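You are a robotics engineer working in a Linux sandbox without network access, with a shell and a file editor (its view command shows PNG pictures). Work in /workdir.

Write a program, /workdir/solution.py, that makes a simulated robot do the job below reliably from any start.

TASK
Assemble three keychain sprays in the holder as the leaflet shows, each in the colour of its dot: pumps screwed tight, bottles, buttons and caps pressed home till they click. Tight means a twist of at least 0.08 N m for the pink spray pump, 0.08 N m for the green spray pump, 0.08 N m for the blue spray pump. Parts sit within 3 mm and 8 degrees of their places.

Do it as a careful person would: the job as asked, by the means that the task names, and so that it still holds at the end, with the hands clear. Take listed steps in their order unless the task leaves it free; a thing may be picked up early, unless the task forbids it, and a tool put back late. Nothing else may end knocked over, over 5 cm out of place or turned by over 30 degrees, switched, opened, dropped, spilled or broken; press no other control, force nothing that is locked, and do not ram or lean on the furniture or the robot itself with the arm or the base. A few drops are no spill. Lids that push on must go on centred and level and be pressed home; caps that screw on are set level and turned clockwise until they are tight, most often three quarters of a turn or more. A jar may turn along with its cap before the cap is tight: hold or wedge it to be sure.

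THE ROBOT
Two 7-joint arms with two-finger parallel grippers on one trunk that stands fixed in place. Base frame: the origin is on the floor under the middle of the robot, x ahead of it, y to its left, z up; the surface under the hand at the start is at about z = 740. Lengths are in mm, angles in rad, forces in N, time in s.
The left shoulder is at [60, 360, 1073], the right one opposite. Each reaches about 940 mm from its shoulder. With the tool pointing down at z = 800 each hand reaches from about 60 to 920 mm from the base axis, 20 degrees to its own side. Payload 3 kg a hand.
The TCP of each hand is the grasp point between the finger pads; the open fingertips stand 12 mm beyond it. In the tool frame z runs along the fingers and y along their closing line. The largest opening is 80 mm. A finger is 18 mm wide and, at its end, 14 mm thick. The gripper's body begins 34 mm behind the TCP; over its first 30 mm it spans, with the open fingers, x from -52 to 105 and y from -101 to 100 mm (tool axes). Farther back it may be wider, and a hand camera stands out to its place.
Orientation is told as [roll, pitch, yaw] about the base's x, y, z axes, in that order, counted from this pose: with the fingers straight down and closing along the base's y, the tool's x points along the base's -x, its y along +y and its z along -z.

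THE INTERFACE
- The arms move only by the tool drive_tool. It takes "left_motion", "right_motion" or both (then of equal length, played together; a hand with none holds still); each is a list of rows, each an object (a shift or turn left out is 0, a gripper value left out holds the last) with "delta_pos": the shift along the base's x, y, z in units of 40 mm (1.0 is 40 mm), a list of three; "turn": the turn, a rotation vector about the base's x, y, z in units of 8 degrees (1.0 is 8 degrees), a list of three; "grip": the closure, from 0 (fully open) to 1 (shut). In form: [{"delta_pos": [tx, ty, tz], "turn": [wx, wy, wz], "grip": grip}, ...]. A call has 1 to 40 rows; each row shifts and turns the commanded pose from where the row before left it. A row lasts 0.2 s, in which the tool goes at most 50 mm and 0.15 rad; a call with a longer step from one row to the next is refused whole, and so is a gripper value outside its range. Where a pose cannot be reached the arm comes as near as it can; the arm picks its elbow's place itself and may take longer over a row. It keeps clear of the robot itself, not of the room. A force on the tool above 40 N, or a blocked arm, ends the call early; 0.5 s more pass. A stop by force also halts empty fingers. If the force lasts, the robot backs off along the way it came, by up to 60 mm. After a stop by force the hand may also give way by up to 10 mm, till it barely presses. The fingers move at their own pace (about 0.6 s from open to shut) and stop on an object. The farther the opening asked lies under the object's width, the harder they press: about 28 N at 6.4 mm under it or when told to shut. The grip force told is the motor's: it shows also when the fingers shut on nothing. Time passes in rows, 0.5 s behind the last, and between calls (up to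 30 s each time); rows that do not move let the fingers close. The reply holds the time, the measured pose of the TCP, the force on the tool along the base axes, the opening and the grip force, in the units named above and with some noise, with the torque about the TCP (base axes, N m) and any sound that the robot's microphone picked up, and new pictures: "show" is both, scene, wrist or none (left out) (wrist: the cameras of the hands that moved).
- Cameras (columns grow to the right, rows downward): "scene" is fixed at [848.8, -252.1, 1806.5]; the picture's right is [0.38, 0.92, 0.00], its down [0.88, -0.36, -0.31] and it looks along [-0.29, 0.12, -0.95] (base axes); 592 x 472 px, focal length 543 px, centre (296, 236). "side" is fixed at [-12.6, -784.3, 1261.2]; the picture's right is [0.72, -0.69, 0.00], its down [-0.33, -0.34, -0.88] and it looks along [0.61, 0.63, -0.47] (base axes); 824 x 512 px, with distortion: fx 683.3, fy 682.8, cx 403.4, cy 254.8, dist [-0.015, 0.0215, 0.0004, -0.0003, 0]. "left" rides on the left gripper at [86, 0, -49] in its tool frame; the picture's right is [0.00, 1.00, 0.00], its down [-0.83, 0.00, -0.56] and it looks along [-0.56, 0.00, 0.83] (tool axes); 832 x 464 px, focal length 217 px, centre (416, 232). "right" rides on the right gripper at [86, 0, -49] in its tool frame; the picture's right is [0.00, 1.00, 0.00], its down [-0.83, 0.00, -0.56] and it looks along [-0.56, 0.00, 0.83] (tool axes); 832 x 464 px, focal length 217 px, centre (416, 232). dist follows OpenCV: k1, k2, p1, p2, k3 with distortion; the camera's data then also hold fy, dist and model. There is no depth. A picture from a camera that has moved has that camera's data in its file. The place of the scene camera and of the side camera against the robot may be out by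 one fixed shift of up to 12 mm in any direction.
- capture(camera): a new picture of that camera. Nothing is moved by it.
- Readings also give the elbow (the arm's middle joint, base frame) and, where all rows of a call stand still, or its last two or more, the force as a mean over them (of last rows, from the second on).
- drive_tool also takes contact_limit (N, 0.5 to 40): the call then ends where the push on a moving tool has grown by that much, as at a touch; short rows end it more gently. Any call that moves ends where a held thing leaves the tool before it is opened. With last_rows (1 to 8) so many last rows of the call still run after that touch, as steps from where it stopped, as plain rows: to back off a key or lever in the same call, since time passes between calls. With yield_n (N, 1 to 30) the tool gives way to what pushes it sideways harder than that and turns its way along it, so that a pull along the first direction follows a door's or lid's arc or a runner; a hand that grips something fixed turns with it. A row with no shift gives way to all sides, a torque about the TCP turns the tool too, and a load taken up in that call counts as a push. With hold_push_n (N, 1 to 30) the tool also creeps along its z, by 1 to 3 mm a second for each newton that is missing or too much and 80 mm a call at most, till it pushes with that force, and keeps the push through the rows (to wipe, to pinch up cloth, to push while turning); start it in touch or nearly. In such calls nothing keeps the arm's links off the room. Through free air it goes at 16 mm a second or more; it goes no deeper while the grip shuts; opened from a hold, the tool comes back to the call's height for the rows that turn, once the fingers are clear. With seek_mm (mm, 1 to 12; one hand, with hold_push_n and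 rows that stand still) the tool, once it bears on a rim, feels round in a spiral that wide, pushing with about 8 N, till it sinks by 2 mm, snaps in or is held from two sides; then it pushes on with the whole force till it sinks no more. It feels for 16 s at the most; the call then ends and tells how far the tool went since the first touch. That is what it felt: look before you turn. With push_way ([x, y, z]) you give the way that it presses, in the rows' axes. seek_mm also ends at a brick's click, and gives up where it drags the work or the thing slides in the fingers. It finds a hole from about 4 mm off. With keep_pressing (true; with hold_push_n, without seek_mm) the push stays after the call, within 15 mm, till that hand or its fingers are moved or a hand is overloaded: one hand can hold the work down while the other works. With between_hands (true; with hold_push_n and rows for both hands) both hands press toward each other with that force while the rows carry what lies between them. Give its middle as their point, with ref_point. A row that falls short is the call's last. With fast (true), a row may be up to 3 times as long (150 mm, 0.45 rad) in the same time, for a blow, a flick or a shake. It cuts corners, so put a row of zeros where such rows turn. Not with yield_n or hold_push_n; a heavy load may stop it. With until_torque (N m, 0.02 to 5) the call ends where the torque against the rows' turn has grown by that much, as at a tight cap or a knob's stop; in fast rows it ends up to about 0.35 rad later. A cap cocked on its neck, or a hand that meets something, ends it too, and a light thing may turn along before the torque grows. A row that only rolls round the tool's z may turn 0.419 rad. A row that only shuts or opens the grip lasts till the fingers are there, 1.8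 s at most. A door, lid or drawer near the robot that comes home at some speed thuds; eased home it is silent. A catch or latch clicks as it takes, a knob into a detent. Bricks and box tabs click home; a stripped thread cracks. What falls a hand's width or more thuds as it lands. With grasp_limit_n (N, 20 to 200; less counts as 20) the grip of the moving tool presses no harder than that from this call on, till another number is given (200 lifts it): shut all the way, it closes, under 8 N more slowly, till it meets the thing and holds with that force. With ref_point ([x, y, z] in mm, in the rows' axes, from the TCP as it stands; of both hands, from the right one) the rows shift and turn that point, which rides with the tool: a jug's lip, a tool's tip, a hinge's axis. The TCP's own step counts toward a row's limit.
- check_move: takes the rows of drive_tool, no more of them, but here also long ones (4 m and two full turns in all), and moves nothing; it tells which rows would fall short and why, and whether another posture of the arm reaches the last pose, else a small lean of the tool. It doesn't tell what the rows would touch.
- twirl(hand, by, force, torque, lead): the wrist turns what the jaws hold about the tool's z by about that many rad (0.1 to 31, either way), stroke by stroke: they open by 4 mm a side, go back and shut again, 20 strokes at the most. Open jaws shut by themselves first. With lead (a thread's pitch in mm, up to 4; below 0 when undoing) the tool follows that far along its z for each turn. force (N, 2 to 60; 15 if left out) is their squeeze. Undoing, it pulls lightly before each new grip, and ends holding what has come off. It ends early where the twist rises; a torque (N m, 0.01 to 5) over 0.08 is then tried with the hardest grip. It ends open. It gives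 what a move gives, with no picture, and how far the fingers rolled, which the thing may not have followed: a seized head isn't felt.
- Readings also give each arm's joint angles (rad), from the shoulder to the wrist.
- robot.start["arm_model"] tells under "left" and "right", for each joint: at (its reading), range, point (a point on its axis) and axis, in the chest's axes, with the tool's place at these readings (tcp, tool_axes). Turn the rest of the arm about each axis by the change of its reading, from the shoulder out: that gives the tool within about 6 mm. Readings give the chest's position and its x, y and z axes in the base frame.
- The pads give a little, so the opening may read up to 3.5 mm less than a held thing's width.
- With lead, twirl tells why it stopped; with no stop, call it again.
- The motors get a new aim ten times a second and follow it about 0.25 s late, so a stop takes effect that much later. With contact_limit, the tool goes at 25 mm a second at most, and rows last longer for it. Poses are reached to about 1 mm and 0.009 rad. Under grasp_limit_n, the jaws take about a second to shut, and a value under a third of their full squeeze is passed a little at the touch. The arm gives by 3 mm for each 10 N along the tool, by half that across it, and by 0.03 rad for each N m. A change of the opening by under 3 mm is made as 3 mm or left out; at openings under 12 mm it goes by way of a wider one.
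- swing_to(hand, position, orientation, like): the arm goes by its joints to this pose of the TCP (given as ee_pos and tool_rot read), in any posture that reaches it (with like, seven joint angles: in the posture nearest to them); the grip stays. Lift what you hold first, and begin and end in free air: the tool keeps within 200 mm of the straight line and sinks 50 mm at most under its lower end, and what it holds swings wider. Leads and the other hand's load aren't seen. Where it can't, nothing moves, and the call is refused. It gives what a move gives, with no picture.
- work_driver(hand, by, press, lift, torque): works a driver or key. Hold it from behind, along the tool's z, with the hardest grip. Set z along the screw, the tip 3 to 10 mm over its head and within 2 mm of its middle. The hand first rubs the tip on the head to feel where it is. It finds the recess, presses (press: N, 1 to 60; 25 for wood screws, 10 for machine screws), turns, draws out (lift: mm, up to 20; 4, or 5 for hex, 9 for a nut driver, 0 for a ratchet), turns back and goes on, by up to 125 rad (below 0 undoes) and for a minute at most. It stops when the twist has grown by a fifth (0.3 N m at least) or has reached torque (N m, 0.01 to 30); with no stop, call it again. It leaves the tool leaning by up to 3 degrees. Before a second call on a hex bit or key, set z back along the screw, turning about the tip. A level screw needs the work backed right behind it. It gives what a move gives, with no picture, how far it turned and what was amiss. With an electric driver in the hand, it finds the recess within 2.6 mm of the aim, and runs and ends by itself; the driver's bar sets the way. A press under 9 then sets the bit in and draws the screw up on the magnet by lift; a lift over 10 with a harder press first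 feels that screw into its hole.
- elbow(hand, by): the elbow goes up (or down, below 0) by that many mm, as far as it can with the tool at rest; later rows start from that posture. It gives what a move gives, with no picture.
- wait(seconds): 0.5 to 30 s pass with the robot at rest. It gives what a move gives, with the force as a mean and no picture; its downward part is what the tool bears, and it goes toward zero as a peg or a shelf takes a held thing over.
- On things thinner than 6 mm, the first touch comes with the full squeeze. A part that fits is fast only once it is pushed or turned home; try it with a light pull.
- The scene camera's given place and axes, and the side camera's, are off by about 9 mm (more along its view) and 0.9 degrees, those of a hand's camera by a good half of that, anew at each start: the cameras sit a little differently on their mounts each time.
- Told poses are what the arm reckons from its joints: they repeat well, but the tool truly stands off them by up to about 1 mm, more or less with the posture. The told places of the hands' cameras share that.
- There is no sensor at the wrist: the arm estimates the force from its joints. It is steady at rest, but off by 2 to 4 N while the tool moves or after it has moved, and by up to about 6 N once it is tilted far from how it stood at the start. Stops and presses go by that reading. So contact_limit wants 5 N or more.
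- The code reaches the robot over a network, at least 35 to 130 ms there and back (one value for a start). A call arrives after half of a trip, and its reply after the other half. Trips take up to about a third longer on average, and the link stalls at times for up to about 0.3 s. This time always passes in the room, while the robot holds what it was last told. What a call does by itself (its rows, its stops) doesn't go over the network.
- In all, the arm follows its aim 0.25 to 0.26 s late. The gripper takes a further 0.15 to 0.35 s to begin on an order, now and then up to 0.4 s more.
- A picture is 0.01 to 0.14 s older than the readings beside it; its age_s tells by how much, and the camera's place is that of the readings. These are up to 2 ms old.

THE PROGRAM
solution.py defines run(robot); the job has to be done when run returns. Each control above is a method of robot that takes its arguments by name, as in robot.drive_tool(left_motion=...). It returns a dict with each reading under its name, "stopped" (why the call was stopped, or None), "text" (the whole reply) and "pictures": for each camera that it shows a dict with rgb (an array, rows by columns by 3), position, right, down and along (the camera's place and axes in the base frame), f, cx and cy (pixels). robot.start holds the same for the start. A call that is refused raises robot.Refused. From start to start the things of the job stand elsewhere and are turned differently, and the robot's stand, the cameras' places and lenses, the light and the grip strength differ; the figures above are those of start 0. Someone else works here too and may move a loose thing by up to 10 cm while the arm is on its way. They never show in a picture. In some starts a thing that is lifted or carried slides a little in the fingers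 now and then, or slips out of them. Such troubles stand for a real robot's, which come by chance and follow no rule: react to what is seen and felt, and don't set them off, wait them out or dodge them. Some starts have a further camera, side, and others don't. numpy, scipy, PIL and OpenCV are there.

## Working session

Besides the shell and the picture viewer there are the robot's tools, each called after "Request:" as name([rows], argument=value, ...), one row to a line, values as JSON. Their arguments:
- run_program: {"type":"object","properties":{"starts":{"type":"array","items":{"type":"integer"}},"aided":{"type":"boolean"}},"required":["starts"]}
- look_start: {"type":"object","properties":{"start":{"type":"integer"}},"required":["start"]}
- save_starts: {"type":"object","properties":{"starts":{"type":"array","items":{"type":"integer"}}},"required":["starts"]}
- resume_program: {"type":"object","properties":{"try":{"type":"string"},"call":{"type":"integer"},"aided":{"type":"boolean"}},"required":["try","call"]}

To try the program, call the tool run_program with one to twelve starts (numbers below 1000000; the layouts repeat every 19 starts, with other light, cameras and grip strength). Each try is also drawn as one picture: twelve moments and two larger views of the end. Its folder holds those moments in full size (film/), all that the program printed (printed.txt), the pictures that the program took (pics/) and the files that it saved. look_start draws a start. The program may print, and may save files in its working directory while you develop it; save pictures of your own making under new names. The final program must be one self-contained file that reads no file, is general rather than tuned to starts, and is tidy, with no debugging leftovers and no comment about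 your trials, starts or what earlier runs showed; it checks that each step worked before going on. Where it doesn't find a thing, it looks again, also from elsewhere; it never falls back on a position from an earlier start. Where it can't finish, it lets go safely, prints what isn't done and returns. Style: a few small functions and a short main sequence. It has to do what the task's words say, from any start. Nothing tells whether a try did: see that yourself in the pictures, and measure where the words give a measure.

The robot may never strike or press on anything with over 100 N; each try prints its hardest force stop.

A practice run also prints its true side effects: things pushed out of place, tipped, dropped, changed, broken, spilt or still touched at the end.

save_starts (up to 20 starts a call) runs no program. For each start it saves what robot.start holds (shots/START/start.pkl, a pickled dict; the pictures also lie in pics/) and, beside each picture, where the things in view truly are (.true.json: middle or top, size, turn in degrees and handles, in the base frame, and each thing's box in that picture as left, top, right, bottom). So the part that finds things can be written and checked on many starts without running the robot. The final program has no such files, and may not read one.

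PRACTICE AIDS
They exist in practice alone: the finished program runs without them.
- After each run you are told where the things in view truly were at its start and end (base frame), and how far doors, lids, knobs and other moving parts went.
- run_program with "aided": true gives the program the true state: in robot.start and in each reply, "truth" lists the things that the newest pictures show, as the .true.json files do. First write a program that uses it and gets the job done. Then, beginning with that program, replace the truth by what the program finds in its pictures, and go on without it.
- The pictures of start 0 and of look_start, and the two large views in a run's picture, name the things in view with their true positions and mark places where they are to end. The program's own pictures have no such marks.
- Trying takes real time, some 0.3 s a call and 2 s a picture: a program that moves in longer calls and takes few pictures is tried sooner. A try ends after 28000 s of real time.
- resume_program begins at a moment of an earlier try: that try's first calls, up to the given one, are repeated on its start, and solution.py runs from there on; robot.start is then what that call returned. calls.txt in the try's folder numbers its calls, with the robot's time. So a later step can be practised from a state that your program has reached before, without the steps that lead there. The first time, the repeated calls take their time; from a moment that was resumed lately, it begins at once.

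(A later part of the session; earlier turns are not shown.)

View /workdir/v/s0_side.png

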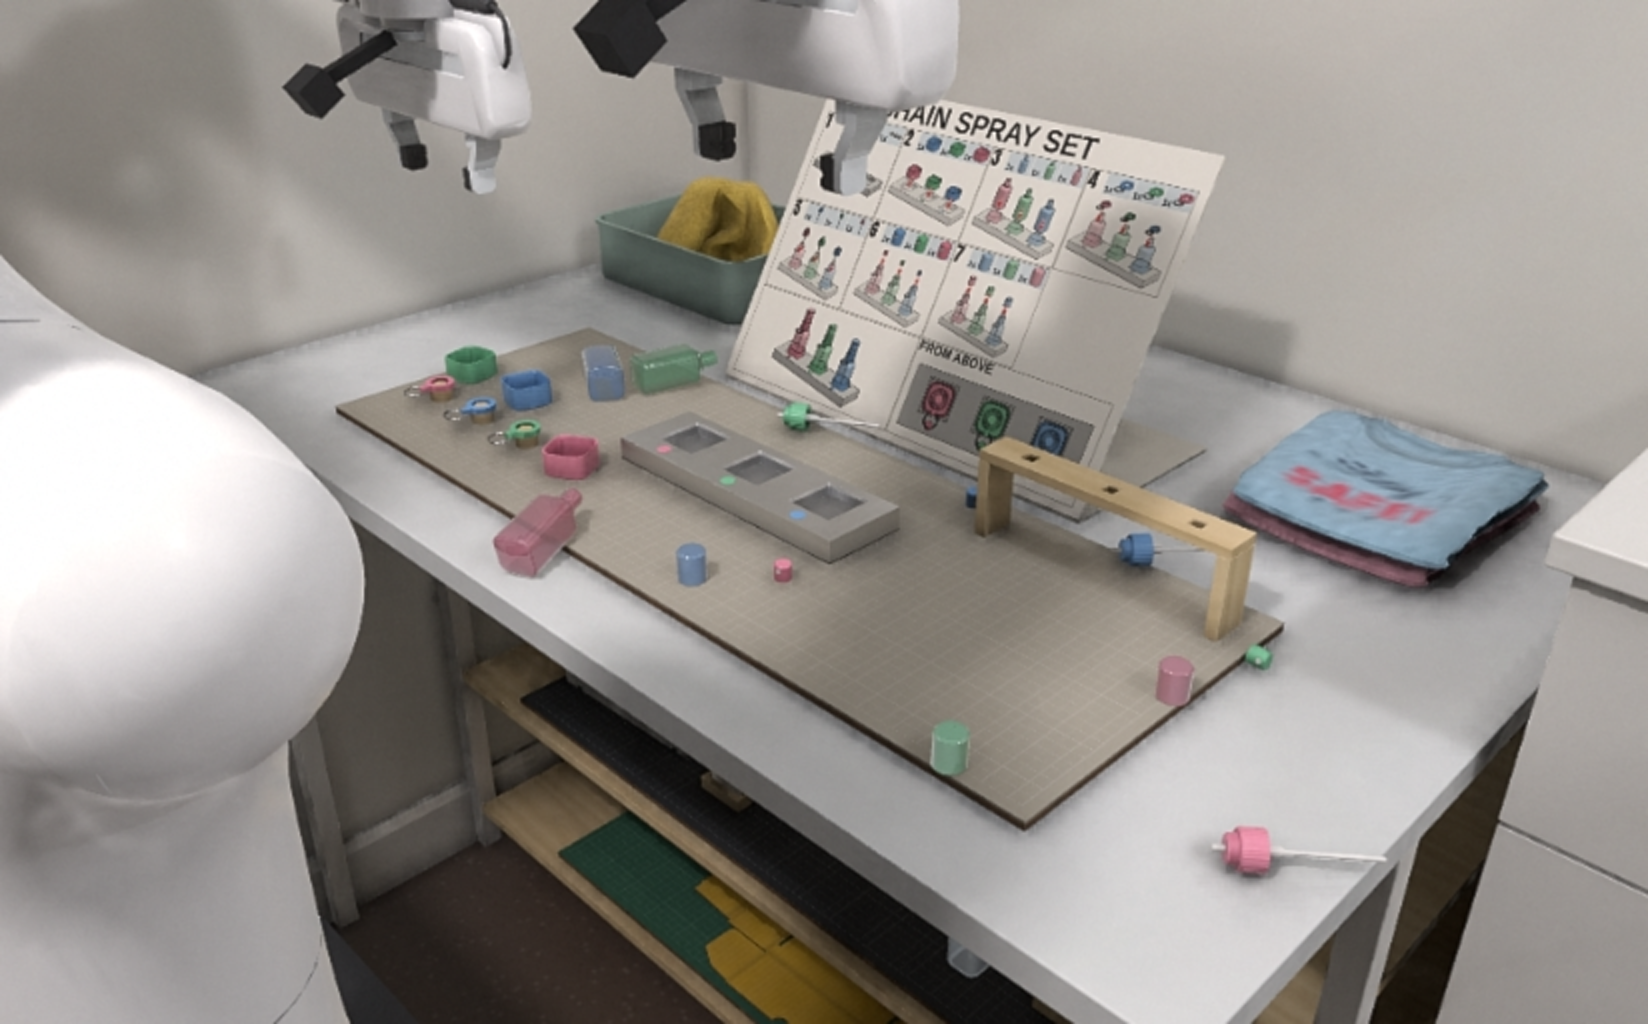

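View /workdir/v/s0_left.png

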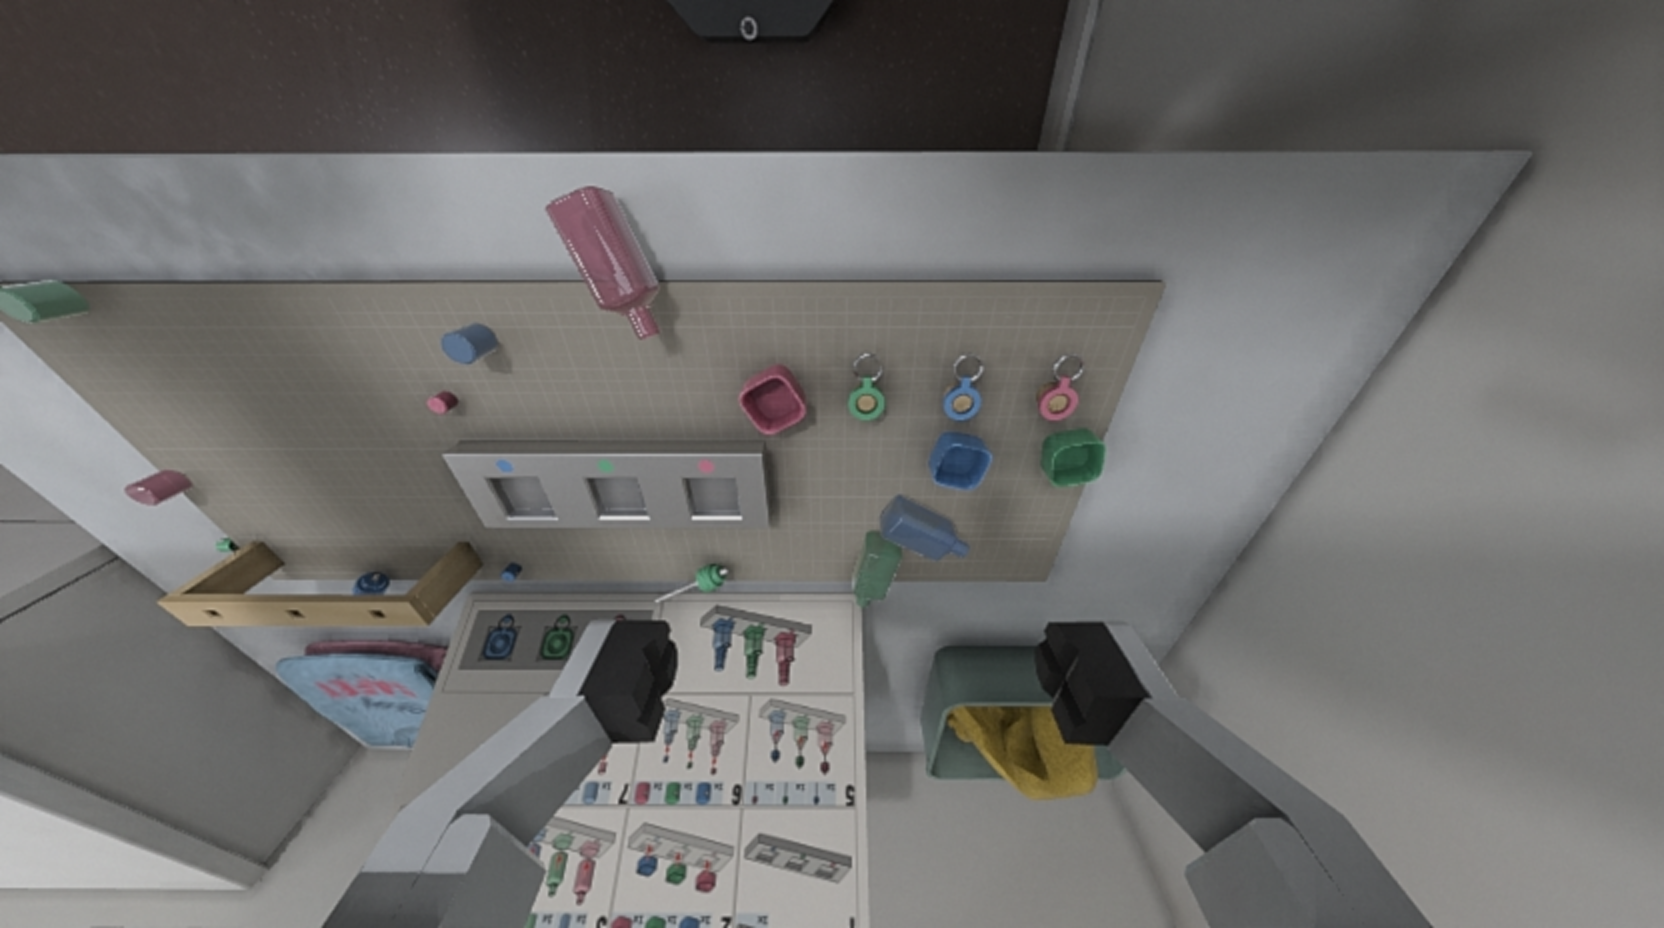

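```bash
cd /workdir; cat > show_truth.py <<'E'
import json,glob,sys,pickle
for s in range(19):
    T={}
    for f in glob.glob(f'shots/{s}/pics/*.true.json'):
        for t in json.load(open(f))['things']: T[t['name']]=t
    d=pickle.load(open(f'shots/{s}/start.pkl','rb'))
    print('start',s,len(T),d['left_ee_pos'],d['right_ee_pos'],[k for k in ('side','scene') if k in d])
    for k in ['bumper','bottle','collar','pump','button','cap']:
        print('  %-7s'%k,' | '.join('%s %4d %4d %3d y%4d t%3d'%(n[0],*t['centre'],t['yaw'],t['tilt']) for n,t in sorted(T.items()) if n.endswith(k)))
    o=[n for n in T if not any(n.endswith(k) for k in ['bumper','bottle','collar','pump','button','cap'])]
    if o: print(o)
E
python3 show_truth.py
```

```text
start 0 16 [498.8, 142.3, 1006.4] [448.0, -276.1, 1096.6] []
  bumper  b  608  238 759 y -13 t  0 | g  605  328 759 y -78 t  0 | p  554   93 759 y-150 t  0
  bottle  b  682  221 765 y  57 t 90 | g  735  175 765 y -11 t 90 | p  465    3 764 y-180 t 81
  collar  b  543  231 762 y 180 t  0 | g  543  161 762 y-180 t  0 | p  543  301 762 y 180 t  0
  pump    b  778 -345 760 y -47 t 90 | g  758   -6 760 y -66 t 90 | p  556 -564 751 y-139 t 89
  button  g  716 -453 746 y 178 t 90 | p  559 -159 754 y -73 t  0
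  cap     g  484 -381 760 y 144 t  0 | p  636 -436 760 y 125 t  0
start 1 16 [602.5, 114.0, 1031.3] [563.3, -350.1, 1068.9] []
  bumper  b  497 -107 759 y -64 t  0 | g  611  170 759 y  74 t  0 | p  699  248 759 y   5 t  0
  bottle  b  529  352 765 y 102 t 90 | g  453  385 757 y  86 t 90 | p  595  342 765 y  82 t 90
  collar  b  493  231 762 y-180 t  0 | g  493  161 762 y-180 t  0 | p  493  301 762 y-180 t  0
  pump    b  528 -263 760 y  26 t 90 | g  684   -2 760 y  19 t 90 | p  433 -252 760 y 147 t 90
  button  g  447 -430 754 y-158 t  0 | p  652 -146 754 y -46 t  0
  cap     g  514   15 760 y  93 t  0 | p  606 -257 760 y 151 t  0
start 2 16 [684.7, 139.0, 1048.7] [605.6, -290.8, 1050.6] []
  bumper  b  468   42 757 y-170 t 20 | g  628  371 756 y  85 t 15 | p  667  210 759 y-160 t  0
  bottle  b  745  172 765 y 167 t 90 | g  617  300 765 y-173 t 90 | p  725  -63 765 y-176 t 90
  collar  b  543  231 762 y-180 t  0 | g  543  161 762 y-180 t  0 | p  543  301 762 y-180 t  0
  pump    b  498 -175 760 y -56 t 90 | g  739 -450 752 y 164 t 90 | p  665 -508 751 y 125 t 87
  button  g  668 -218 754 y  13 t  0 | p  775 -402 746 y-128 t  0
  cap     g  531 -455 752 y-161 t  0 | p  656 -280 760 y -43 t  0
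start 3 16 [549.7, 277.4, 1006.9] [477.1, -199.5, 1051.0] []
  bumper  b  713  391 759 y-139 t  0 | g  616  413 759 y -76 t  0 | p  489   89 759 y  56 t  0
  bottle  b  646  257 765 y 102 t 90 | g  438  264 765 y -73 t 90 | p  706  208 765 y -90 t 90
  collar  b  493  331 762 y-180 t  0 | g  493  261 762 y-180 t  0 | p  493  401 762 y-180 t  0
  pump    b  605 -354 752 y 115 t 90 | g  701   58 760 y 110 t 90 | p  468  -99 760 y  40 t 90
  button  g  570 -102 754 y-165 t  0 | p  522 -246 754 y  99 t  0
  cap     g  432   74 760 y -27 t  0 | p  526 -122 760 y  78 t  0
start 4 16 [462.4, 330.8, 1067.9] [609.3, -115.9, 988.9] []
  bumper  b  640  293 759 y-100 t  0 | g  630  373 759 y -89 t  0 | p  464  511 758 y-178 t 25
  bottle  b  617  220 765 y-116 t 90 | g  403  498 765 y -39 t 90 | p  358  404 761 y-180 t102
  collar  b  443  381 762 y-180 t  0 | g  443  311 762 y-180 t  0 | p  443  451 762 y-180 t  0
  pump    b  465   -2 764 y 161 t 98 | g  428 -127 760 y 154 t 90 | p  634 -296 760 y  74 t 90
  button  g  639  -31 754 y  52 t  0 | p  376   31 754 y -47 t  0
  cap     g  528 -129 760 y -40 t  0 | p  468 -321 751 y -10 t 90
start 5 16 [673.8, 127.9, 1038.6] [549.3, -414.1, 1066.9] []
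  bumper  b  614  -42 759 y-107 t  0 | g  423   79 759 y  52 t  0 | p  628   72 759 y  20 t  0
  bottle  b  504  194 765 y-164 t 90 | g  639  159 765 y  11 t 90 | p  409  144 765 y -65 t 90
  collar  b  443  281 762 y-180 t  0 | g  443  211 762 y-180 t  0 | p  443  351 762 y-180 t  0
  pump    b  399  -77 760 y-144 t 90 | g  567 -173 760 y -88 t 90 | p  497 -277 758 y   0 t 83
  button  g  448 -281 754 y-137 t  0 | p  447  -71 754 y -26 t  0
  cap     g  498 -175 760 y-179 t  0 | p  449 -137 760 y  41 t  0
start 6 16 [533.8, 173.2, 992.9] [570.7, -317.6, 1011.3] []
  bumper  b  710   49 759 y 171 t  0 | g  640  197 759 y -64 t  0 | p  556   -6 759 y  37 t  0
  bottle  b  736  330 765 y  64 t 90 | g  745  -24 765 y-176 t 90 | p  664  310 765 y -29 t 90
  collar  b  543  231 762 y-180 t  0 | g  543  161 762 y-180 t  0 | p  543  301 762 y-180 t  0
  pump    b  508 -408 760 y  32 t 90 | g  664 -216 760 y-167 t 90 | p  473 -258 751 y-154 t 89
  button  g  496 -122 754 y -62 t  0 | p  754 -147 754 y 137 t  0
  cap     g  559 -206 760 y  72 t  0 | p  482   53 760 y  77 t  0
start 7 16 [651.8, 187.6, 1019.5] [530.9, -339.8, 1066.2] []
  bumper  b  439   48 759 y -93 t  0 | g  674    6 759 y  86 t  0 | p  505   35 759 y-149 t  0
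  bottle  b  561  199 765 y -93 t 90 | g  686   95 765 y -13 t 90 | p  513   99 765 y  19 t 90
  collar  b  493  231 762 y 180 t  0 | g  493  161 762 y-180 t  0 | p  493  301 762 y 180 t  0
  pump    b  677 -143 760 y  54 t 90 | g  500  -22 760 y 129 t 90 | p  636 -228 760 y 128 t 90
  button  g  476 -195 754 y-119 t  0 | p  452   -2 754 y  48 t  0
  cap     g  515 -381 760 y -80 t  0 | p  697 -191 760 y -12 t  0
start 8 16 [641.9, 111.3, 1032.3] [532.8, -348.2, 1083.6] []
  bumper  b  739 -120 759 y 155 t  0 | g  689  270 759 y -15 t  0 | p  727  143 759 y 105 t  0
  bottle  b  804  304 757 y -17 t 90 | g  482  323 765 y-164 t 90 | p  478  104 765 y 177 t 90
  collar  b  543  231 762 y-180 t  0 | g  543  161 762 y-180 t  0 | p  543  301 762 y 180 t  0
  pump    b  459 -274 751 y-171 t 89 | g  549  -49 760 y 101 t 90 | p  630 -436 760 y -85 t 90
  button  g  554 -268 754 y  94 t  0 | p  540 -195 754 y  -9 t  0
  cap     g  562 -401 760 y  30 t  0 | p  744 -172 760 y   5 t  0
start 9 16 [596.0, 234.4, 1028.4] [529.0, -188.0, 1034.5] []
  bumper  b  657  184 759 y -37 t  0 | g  676  267 759 y -84 t  0 | p  476  415 757 y-174 t 18
  bottle  b  458   99 765 y  51 t 90 | g  666   35 765 y  32 t 90 | p  452  -31 765 y-137 t 90
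  collar  b  493  281 762 y-180 t  0 | g  493  211 762 y-180 t  0 | p  493  351 762 y 180 t  0
  pump    b  362 -149 752 y  23 t 90 | g  706  -34 763 y-172 t 96 | p  707 -102 760 y  75 t 90
  button  g  541 -366 754 y 175 t  0 | p  651  -60 754 y 175 t  0
  cap     g  662 -123 760 y -98 t  0 | p  443 -341 760 y -54 t  0
start 10 16 [589.4, 117.8, 1040.7] [479.9, -285.2, 1087.8] []
  bumper  b  706  272 759 y  56 t  0 | g  713  387 759 y  52 t  0 | p  568   30 759 y  30 t  0
  bottle  b  548  162 765 y 171 t 90 | g  800    3 765 y -93 t 90 | p  782  404 765 y  94 t 90
  collar  b  593  281 762 y-180 t  0 | g  593  211 762 y-180 t  0 | p  593  351 762 y-180 t  0
  pump    b  772 -102 760 y -66 t 90 | g  598  -51 760 y  61 t 90 | p  517 -232 751 y 161 t 89
  button  g  605 -378 754 y 134 t  0 | p  622 -107 754 y -89 t  0
  cap     g  688 -356 760 y-159 t  0 | p  740 -168 760 y-108 t  0
start 11 16 [457.6, 354.1, 989.0] [653.1, -134.3, 1058.0] []
  bumper  b  811  352 759 y -63 t  0 | g  567  137 759 y  -7 t  0 | p  771  453 759 y -17 t  0
  bottle  b  773   90 765 y 144 t 90 | g  746  271 765 y-157 t 90 | p  526  242 765 y 179 t 90
  collar  b  593  331 762 y-180 t  0 | g  593  261 762 y-180 t  0 | p  593  401 762 y 180 t  0
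  pump    b  636 -163 760 y 152 t 90 | g  714 -402 751 y-138 t 89 | p  485 -307 751 y-161 t 89
  button  g  813 -117 754 y -57 t  0 | p  626   33 754 y -36 t  0
  cap     g  557 -133 760 y-117 t  0 | p  595   67 760 y   8 t  0
start 12 16 [567.6, 246.6, 1032.2] [590.6, -350.0, 1093.3] []
  bumper  b  719  -14 759 y  79 t  0 | g  552  120 759 y -33 t  0 | p  547  420 756 y  95 t 15
  bottle  b  774  382 763 y   0 t106 | g  620  366 765 y -51 t 90 | p  710  276 765 y -49 t 90
  collar  b  543  281 762 y-180 t  0 | g  543  211 762 y-180 t  0 | p  543  351 762 y-180 t  0
  pump    b  600 -150 760 y 102 t 90 | g  560   37 760 y 138 t 90 | p  652 -419 751 y -92 t 89
  button  g  665 -160 754 y-126 t  0 | p  451 -375 746 y-138 t180
  cap     g  567 -235 760 y -84 t  0 | p  485   84 760 y -44 t  0
start 13 16 [554.2, 138.4, 1080.8] [554.2, -264.6, 1036.3] []
  bumper  b  642  115 759 y -13 t  0 | g  583  276 759 y  15 t  0 | p  622  389 759 y-158 t  0
  bottle  b  511  224 765 y-102 t 90 | g  368  316 764 y-180 t 83 | p  658   23 765 y  22 t 90
  collar  b  443  281 762 y-180 t  0 | g  443  211 762 y-180 t  0 | p  443  351 762 y-180 t  0
  pump    b  521 -388 760 y-140 t 90 | g  394 -398 760 y-167 t 90 | p  387 -152 760 y 151 t 90
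  button  g  565 -367 754 y -95 t  0 | p  585 -198 754 y 144 t  0
  cap     g  625 -123 760 y 151 t  0 | p  493 -304 760 y -19 t  0
start 14 16 [559.4, 124.6, 1018.7] [546.3, -396.0, 1005.4] []
  bumper  b  740  113 759 y  24 t  0 | g  561   75 759 y  -9 t  0 | p  465   40 757 y-162 t 17
  bottle  b  565  420 762 y  91 t107 | g  655  414 764 y  90 t 81 | p  481  393 765 y 165 t 90
  collar  b  543  281 762 y-180 t  0 | g  543  211 762 y-180 t  0 | p  543  351 762 y-180 t  0
  pump    b  478 -266 752 y -37 t 90 | g  570 -197 760 y  14 t 90 | p  532 -104 760 y 114 t 90
  button  g  615 -304 754 y  61 t  0 | p  493 -150 754 y 108 t  0
  cap     g  690 -376 760 y-159 t  0 | p  776 -314 752 y 137 t  0
start 15 16 [638.4, 199.1, 1012.2] [552.8, -348.7, 1038.6] []
  bumper  b  559  -29 759 y -36 t  0 | g  558  140 759 y-104 t  0 | p  526   37 759 y 111 t  0
  bottle  b  849  264 757 y  17 t 90 | g  681  296 765 y  25 t 90 | p  604   72 765 y 110 t 90
  collar  b  593  281 762 y-180 t  0 | g  593  211 762 y-180 t  0 | p  593  351 762 y-180 t  0
  pump    b  620 -313 760 y 123 t 90 | g  744 -399 760 y-158 t 90 | p  826  -96 751 y  -6 t 88
  button  g  543 -350 754 y -42 t  0 | p  587   27 754 y-136 t  0
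  cap     g  503 -101 751 y -90 t 90 | p  757 -134 760 y 166 t  0
start 16 16 [581.1, 363.7, 1045.5] [554.0, -138.6, 1079.1] []
  bumper  b  692  190 759 y  -4 t  0 | g  421  270 758 y-129 t 21 | p  428  488 759 y 172 t  0
  bottle  b  458  199 765 y 142 t 90 | g  480  502 765 y  85 t 90 | p  669   30 765 y 166 t 90
  collar  b  493  381 762 y 180 t  0 | g  493  311 762 y-180 t  0 | p  493  451 762 y 180 t  0
  pump    b  456  -49 760 y 127 t 90 | g  618 -266 760 y 146 t 90 | p  577 -120 760 y  52 t 90
  button  g  722  -82 747 y -88 t 92 | p  457 -183 754 y 120 t  0
  cap     g  665 -291 760 y-147 t  0 | p  457  146 760 y -87 t  0
start 17 16 [488.3, 282.2, 1094.2] [522.7, -241.3, 1089.4] []
  bumper  b  515  279 757 y 109 t 16 | g  520  176 758 y 123 t 20 | p  823  265 757 y 174 t 19
  bottle  b  835  341 761 y   0 t 96 | g  725  338 765 y  73 t 90 | p  675  191 765 y -32 t 90
  collar  b  593  281 762 y-180 t  0 | g  593  211 762 y-180 t  0 | p  593  351 762 y-180 t  0
  pump    b  740 -324 760 y-175 t 90 | g  761  121 760 y 160 t 90 | p  561  -82 760 y  92 t 90
  button  g  776 -157 754 y-177 t  0 | p  592 -235 754 y -87 t  0
  cap     g  749  -12 760 y 165 t  0 | p  638 -234 760 y   6 t  0
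start 18 16 [484.6, -20.3, 1057.6] [365.0, -411.0, 1044.3] []
  bumper  b  512 -112 759 y 175 t  0 | g  544   59 759 y -21 t  0 | p  556  -15 759 y -38 t  0
  bottle  b  477  203 765 y 164 t 90 | g  731   40 765 y 115 t 90 | p  485   69 765 y  -4 t 90
  collar  b  543  231 762 y-180 t  0 | g  543  161 762 y-180 t  0 | p  543  301 762 y-180 t  0
  pump    b  544 -285 760 y 173 t 90 | g  744 -208 760 y -93 t 90 | p  747 -509 752 y 132 t 90
  button  g  668 -414 754 y 149 t  0 | p  677 -363 754 y 148 t  0
  cap     g  736 -153 760 y  95 t  0 | p  566 -200 760 y  82 t  0
```

```bash
cd /workdir; python3 -c "
import cv2,numpy as np
for k,rng in enumerate([range(1,7),range(7,13),range(13,19)]):
    ims=[cv2.imread(f'shots/{s}/pics/000_side.png') for s in rng]
    ims=[cv2.resize(i,(824,512)) for i in ims]
    cv2.imwrite(f'v/m{k}.png',np.vstack([np.hstack(ims[i:i+2]) for i in (0,2,4)]))
"
```

```text
(no output)
```

View /workdir/v/m0.png

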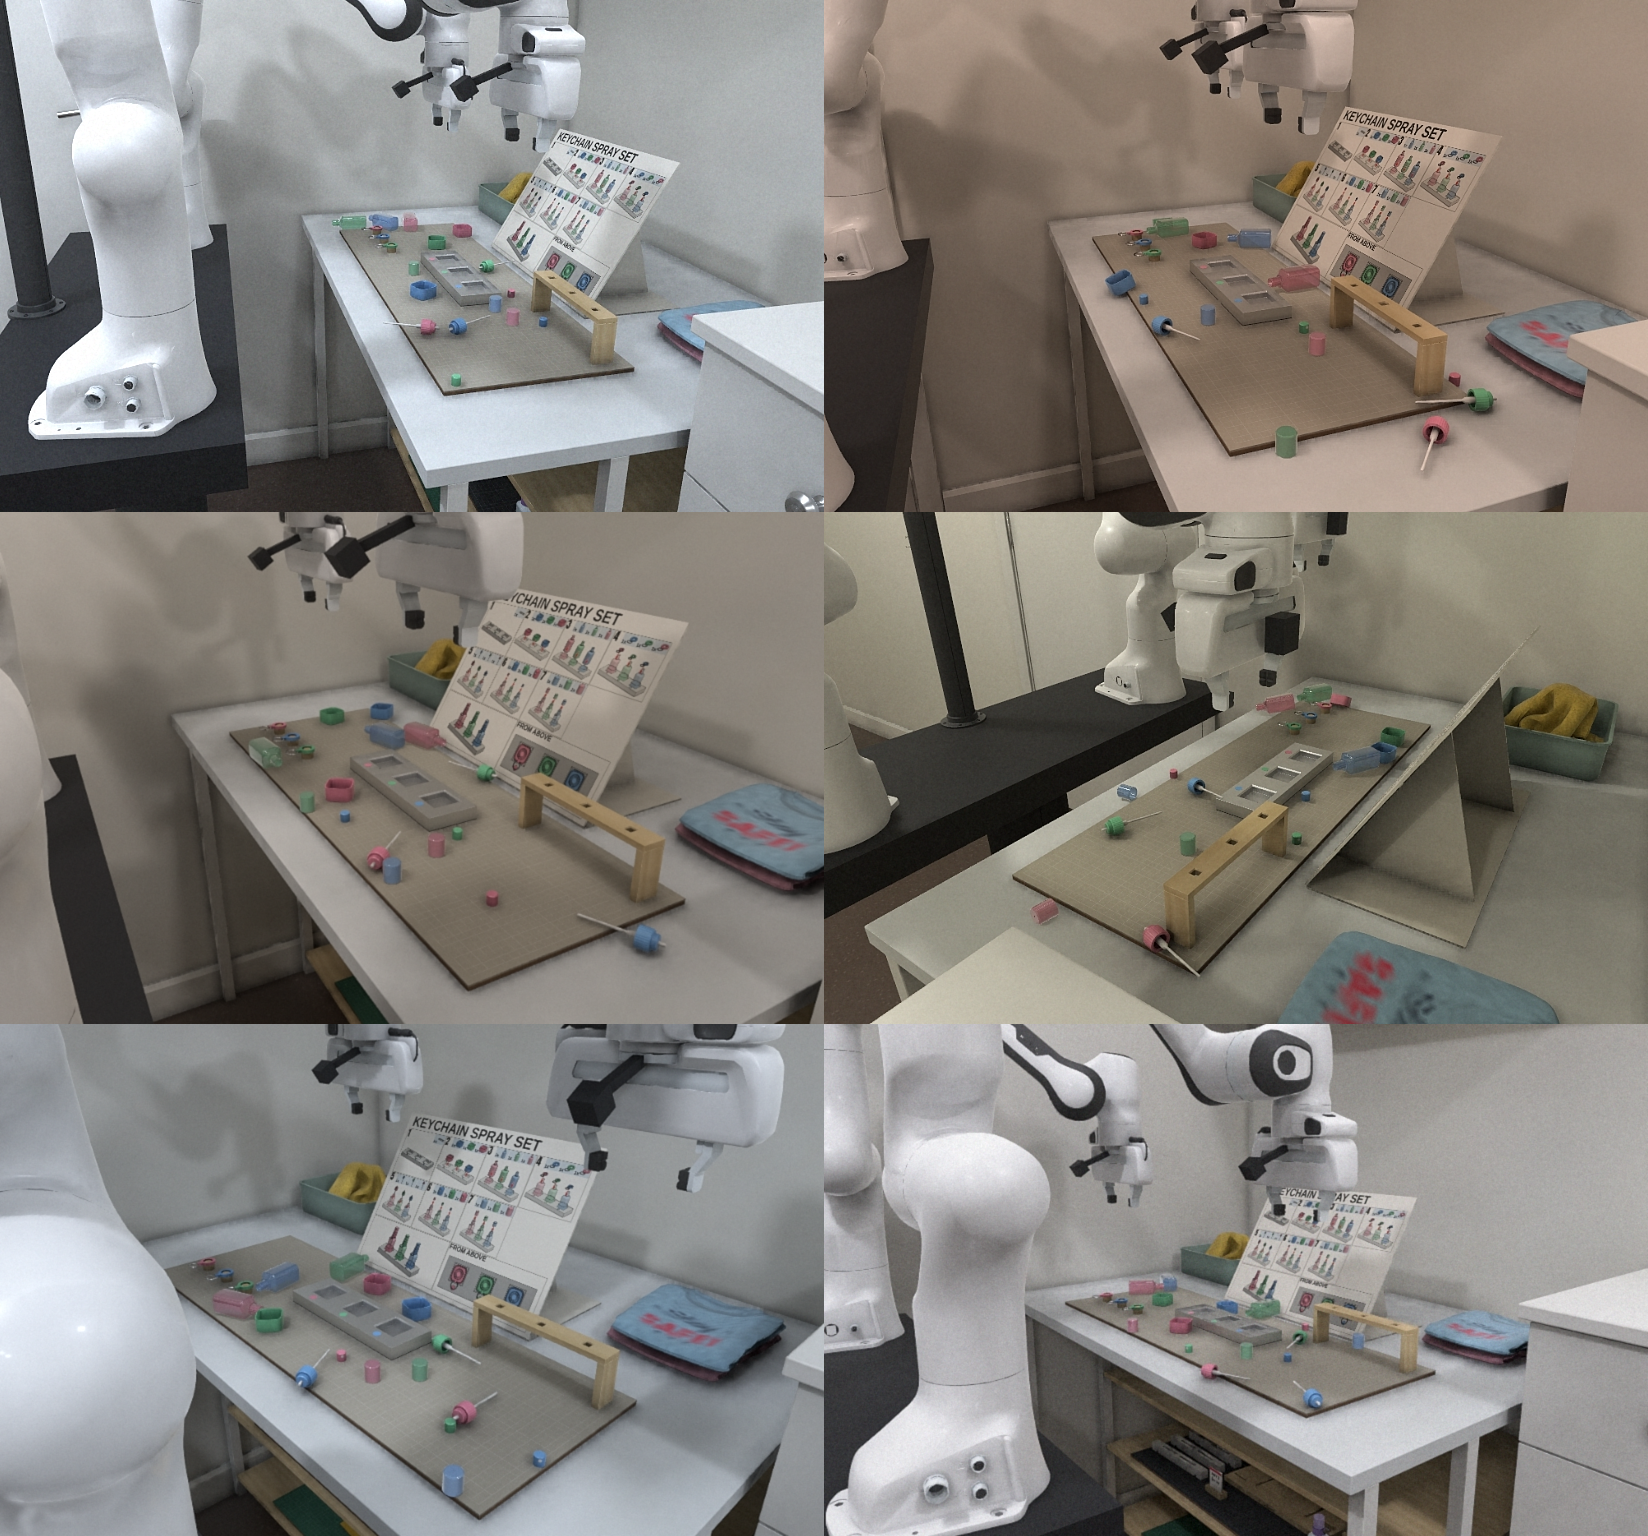

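View /workdir/v/m1.png

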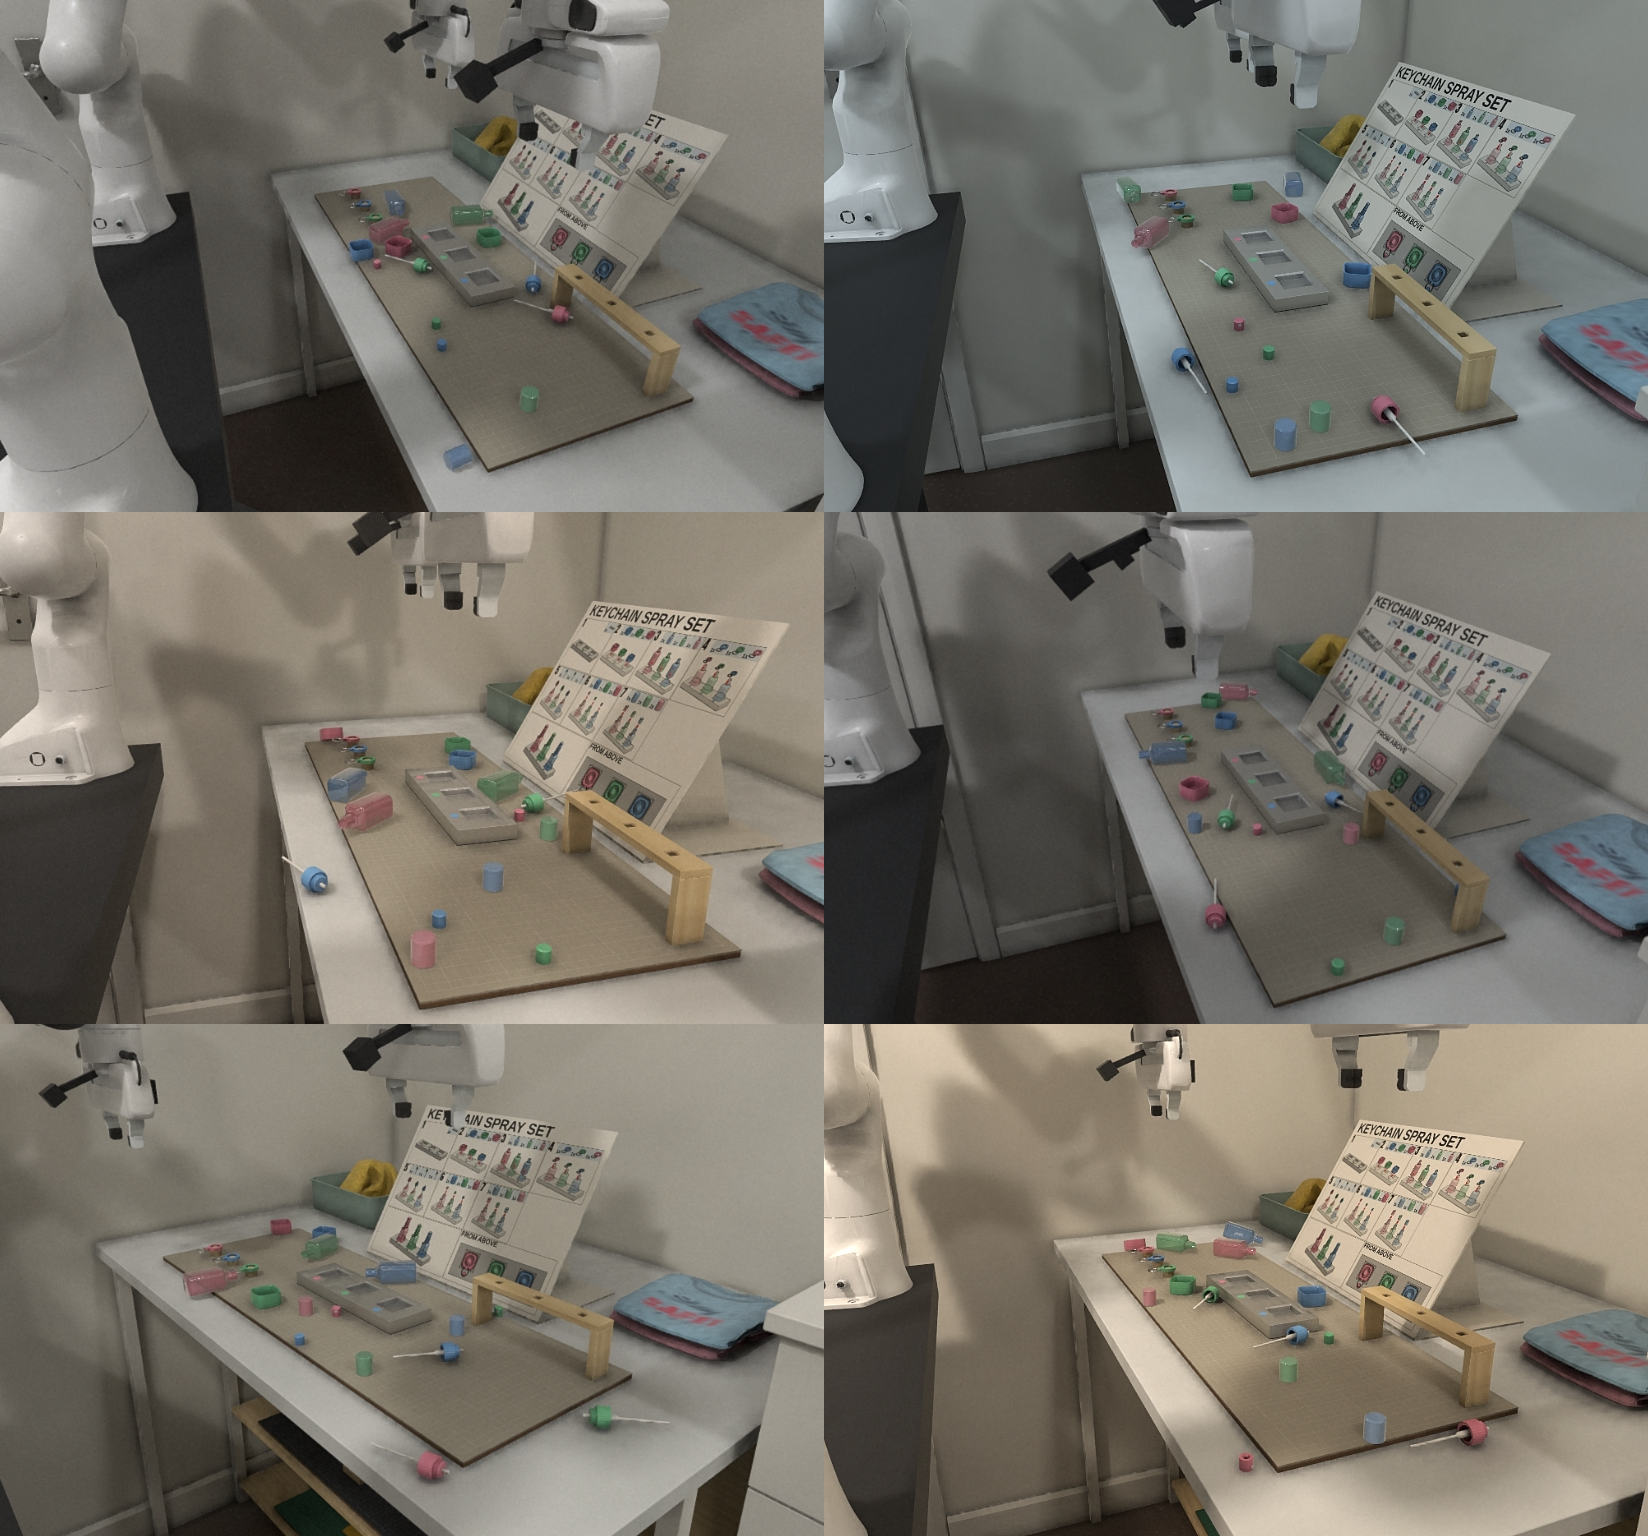

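View /workdir/v/m2.png

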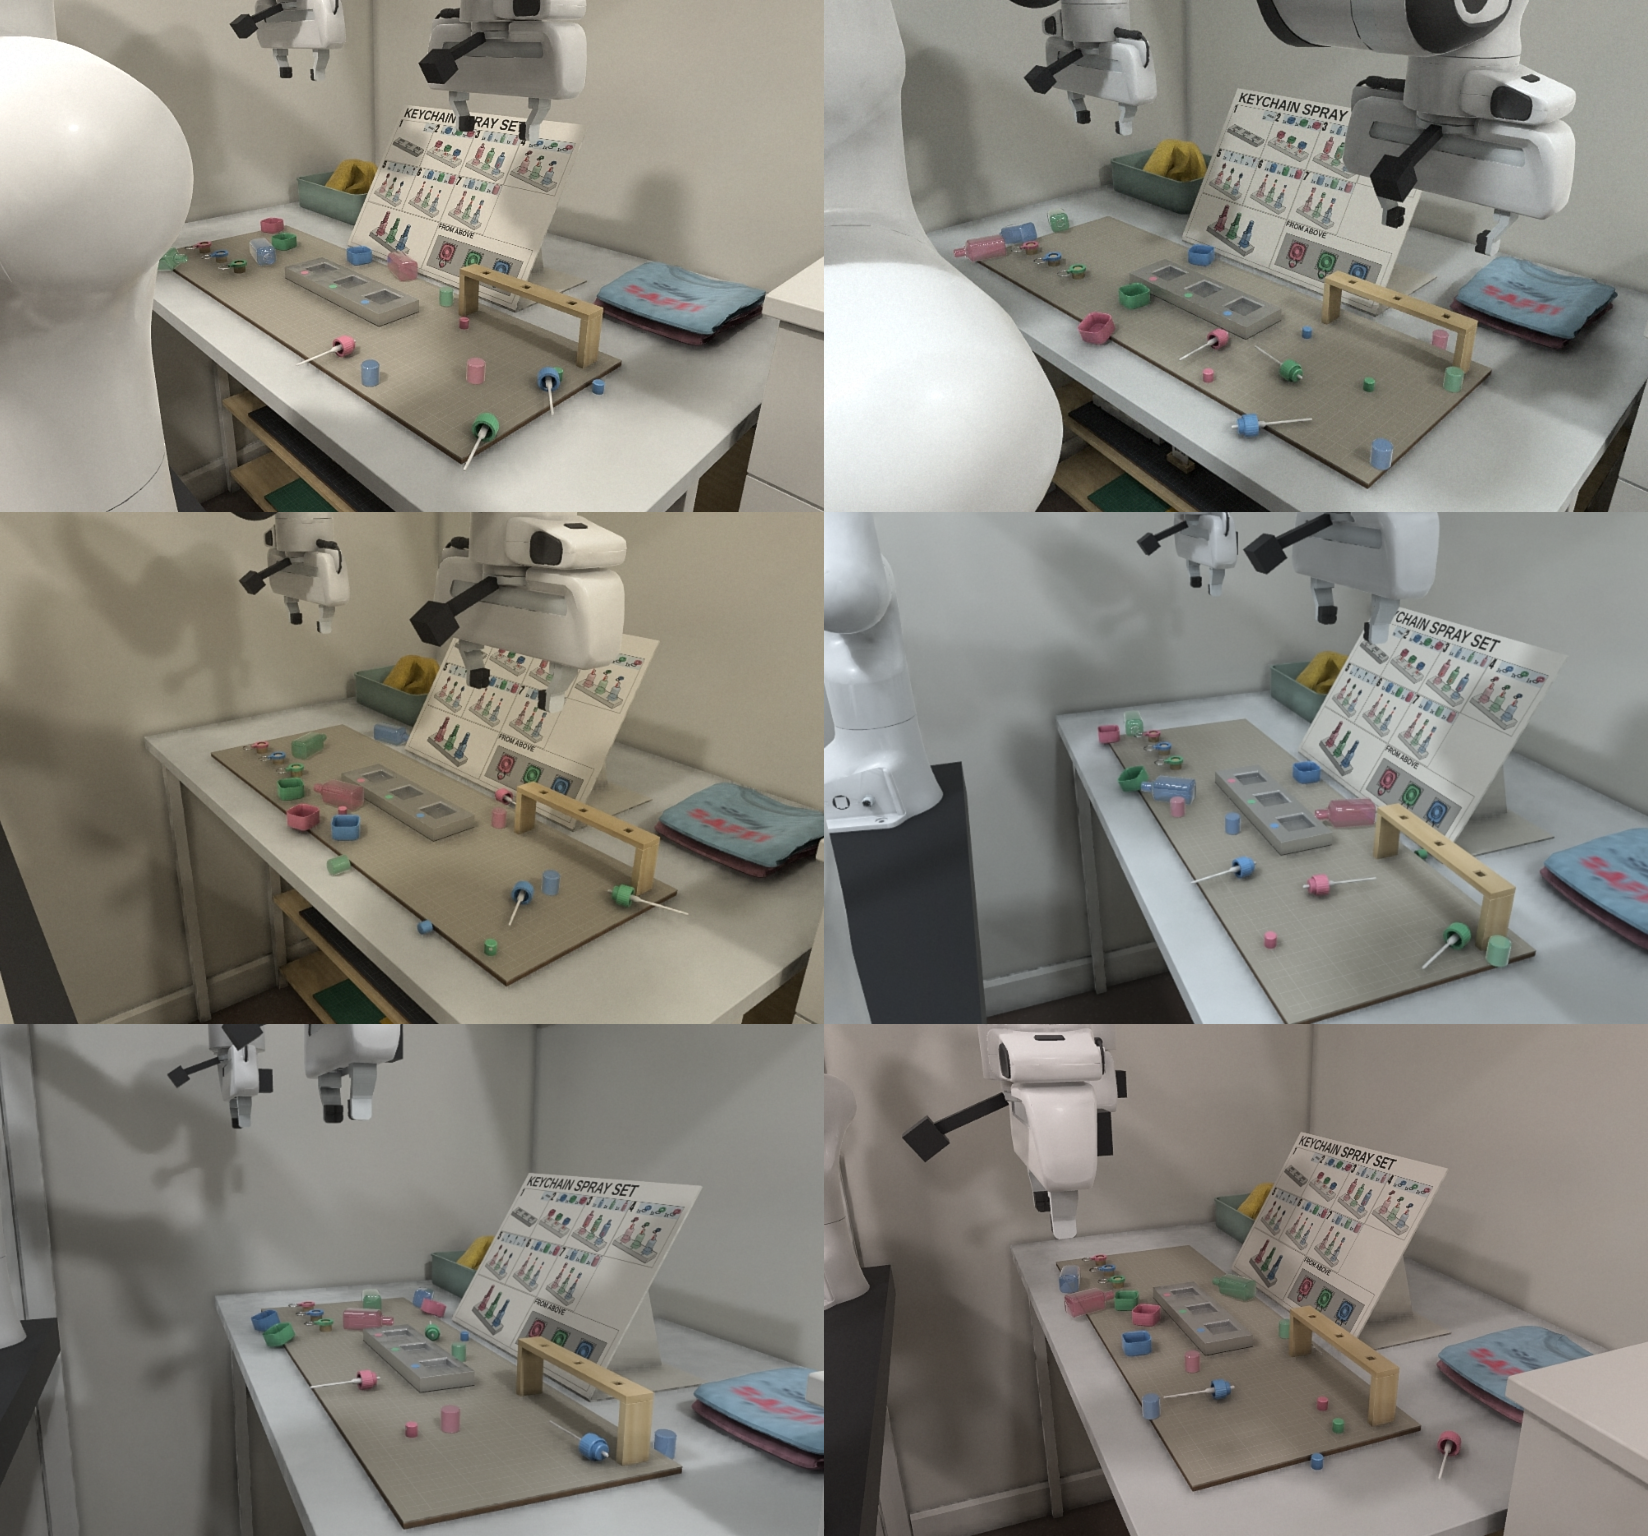

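```bash
cd /workdir; cat > lib0.py <<'E'
import numpy as np, pickle, time
from scipy.spatial.transform import Rotation as Rot
R0 = np.diag([-1., 1., -1.])
def rpy2R(r): return Rot.from_euler('xyz', r).as_matrix() @ R0
def R2rpy(R): return Rot.from_matrix(R @ R0).as_euler('xyz')
def ori(roll=0, pitch=0, yaw=0): return rpy2R(np.radians([roll, pitch, yaw]))
class B:
    def __init__(s, robot):
        s.r = robot; s.last = robot.start; s.log = []
    def pose(s, h):
        return np.array(s.last[h + '_ee_pos'], float), rpy2R(s.last[h + '_tool_rot'])
    def upd(s, r, tag=''):
        s.last = {**s.last, **r}
        return r
    def rows(s, h, p, R, grip=None, step=40, turn=0.13):
        p0, Ra = s.pose(h)
        if R is None: R = Ra
        d = np.array(p, float) - p0; w = Rot.from_matrix(R @ Ra.T).as_rotvec()
        n = int(max(1, np.ceil(np.linalg.norm(d) / step), np.ceil(np.linalg.norm(w) / turn)))
        row = {'delta_pos': list(d / n / 40), 'turn': list(np.degrees(w) / n / 8)}
        if grip is not None: row['grip'] = grip
        return [dict(row) for _ in range(n)]
    def go(s, h, p, R=None, grip=None, step=40, turn=0.13, **kw):
        rows = s.rows(h, p, R, grip, step, turn)
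        for i in range(0, len(rows), 40):
            r = s.upd(s.r.drive_tool(**{h + '_motion': rows[i:i + 40]}, **kw))
            if r['stopped']: print('STOP', r['stopped']); break
        return r
    def grip(s, h, w, **kw):
        return s.upd(s.r.drive_tool(**{h + '_motion': [{'grip': 1 - w / 80}]}, **kw))
    def st(s, h, tag=''):
        l = s.last
        print(tag, h, 't', l['time_s'], l[h + '_ee_pos'], np.round(np.degrees(l[h + '_tool_rot']), 1), 'F', l[h + '_contact_force'], 'T', l[h + '_ft_torque'], 'w', l[h + '_grip_width'], l[h + '_gripper_force'], 'stop', l['stopped'], {k: v for k, v in l.items() if 'sound' in k})
    def snap(s, h, tag=''):
        r = s.upd(s.r.capture(camera=h))
        pic = r['pictures'][h]
        s.log.append(dict(tag=tag, cam=h, pic=pic, r={k: v for k, v in r.items() if k not in ('pictures',)}))
        return pic
    def save(s, name='log.pkl'):
        pickle.dump(s.log, open(name, 'wb'))
E
cat > body.py <<'E'
def run(robot):
    b = B(robot)
    print(robot.start.keys())
    print([a for a in dir(robot) if not a.startswith('_')])
    r = b.go('left', [560, 60, 950], ori(0, -60, 0)); print(r['text']); print(r.keys())
    b.st('left')
    p = b.snap('left'); print(b.last['text']); print({k: v for k, v in p.items() if k != 'rgb'})
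    for y in (120, 40, -40):
        for z, x in ((950, 790), (850, 720)):
            b.go('left', [x, y, z], ori(0, -35, 0)); b.st('left'); b.snap('left')
    b.go('left', [600, 0, 850], ori(0, 0, 0)); b.st('left'); b.snap('left')
    b.go('left', [590, 200, 810], ori(0, 0, 0)); b.st('left'); b.snap('left')
    b.go('left', [700, 200, 820], ori(0, 0, 0)); b.st('left'); b.snap('left')
    b.go('left', [500, 3, 820], ori(0, 0, 0)); b.st('left'); b.snap('left')
    b.go('left', [500, 300, 1000], ori(0, 0, 0)); b.st('left')
    b.go('right', [575, -564, 900], ori(0, 0, 0)); b.st('right')
    b.go('right', [575, -564, 780], ori(0, 0, 0)); b.st('right'); b.snap('right')
    b.go('right', [575, -564, 780], ori(0, 0, 50)); b.st('right'); b.snap('right')
    b.go('right', [575, -564, 850], ori(0, 0, 0)); b.st('right')
    b.go('right', [570, -159, 850], ori(0, 0, 0)); b.st('right')
    b.go('right', [565, -159, 770], ori(0, 0, 0)); b.st('right'); b.snap('right')
    b.go('right', [565, -159, 770], ori(0, 0, -60)); b.st('right'); b.snap('right')
    b.go('right', [570, -159, 850], ori(0, 0, 0)); b.st('right')
    b.save()
E
cat lib0.py body.py > solution.py
```

```text
(no output)
```

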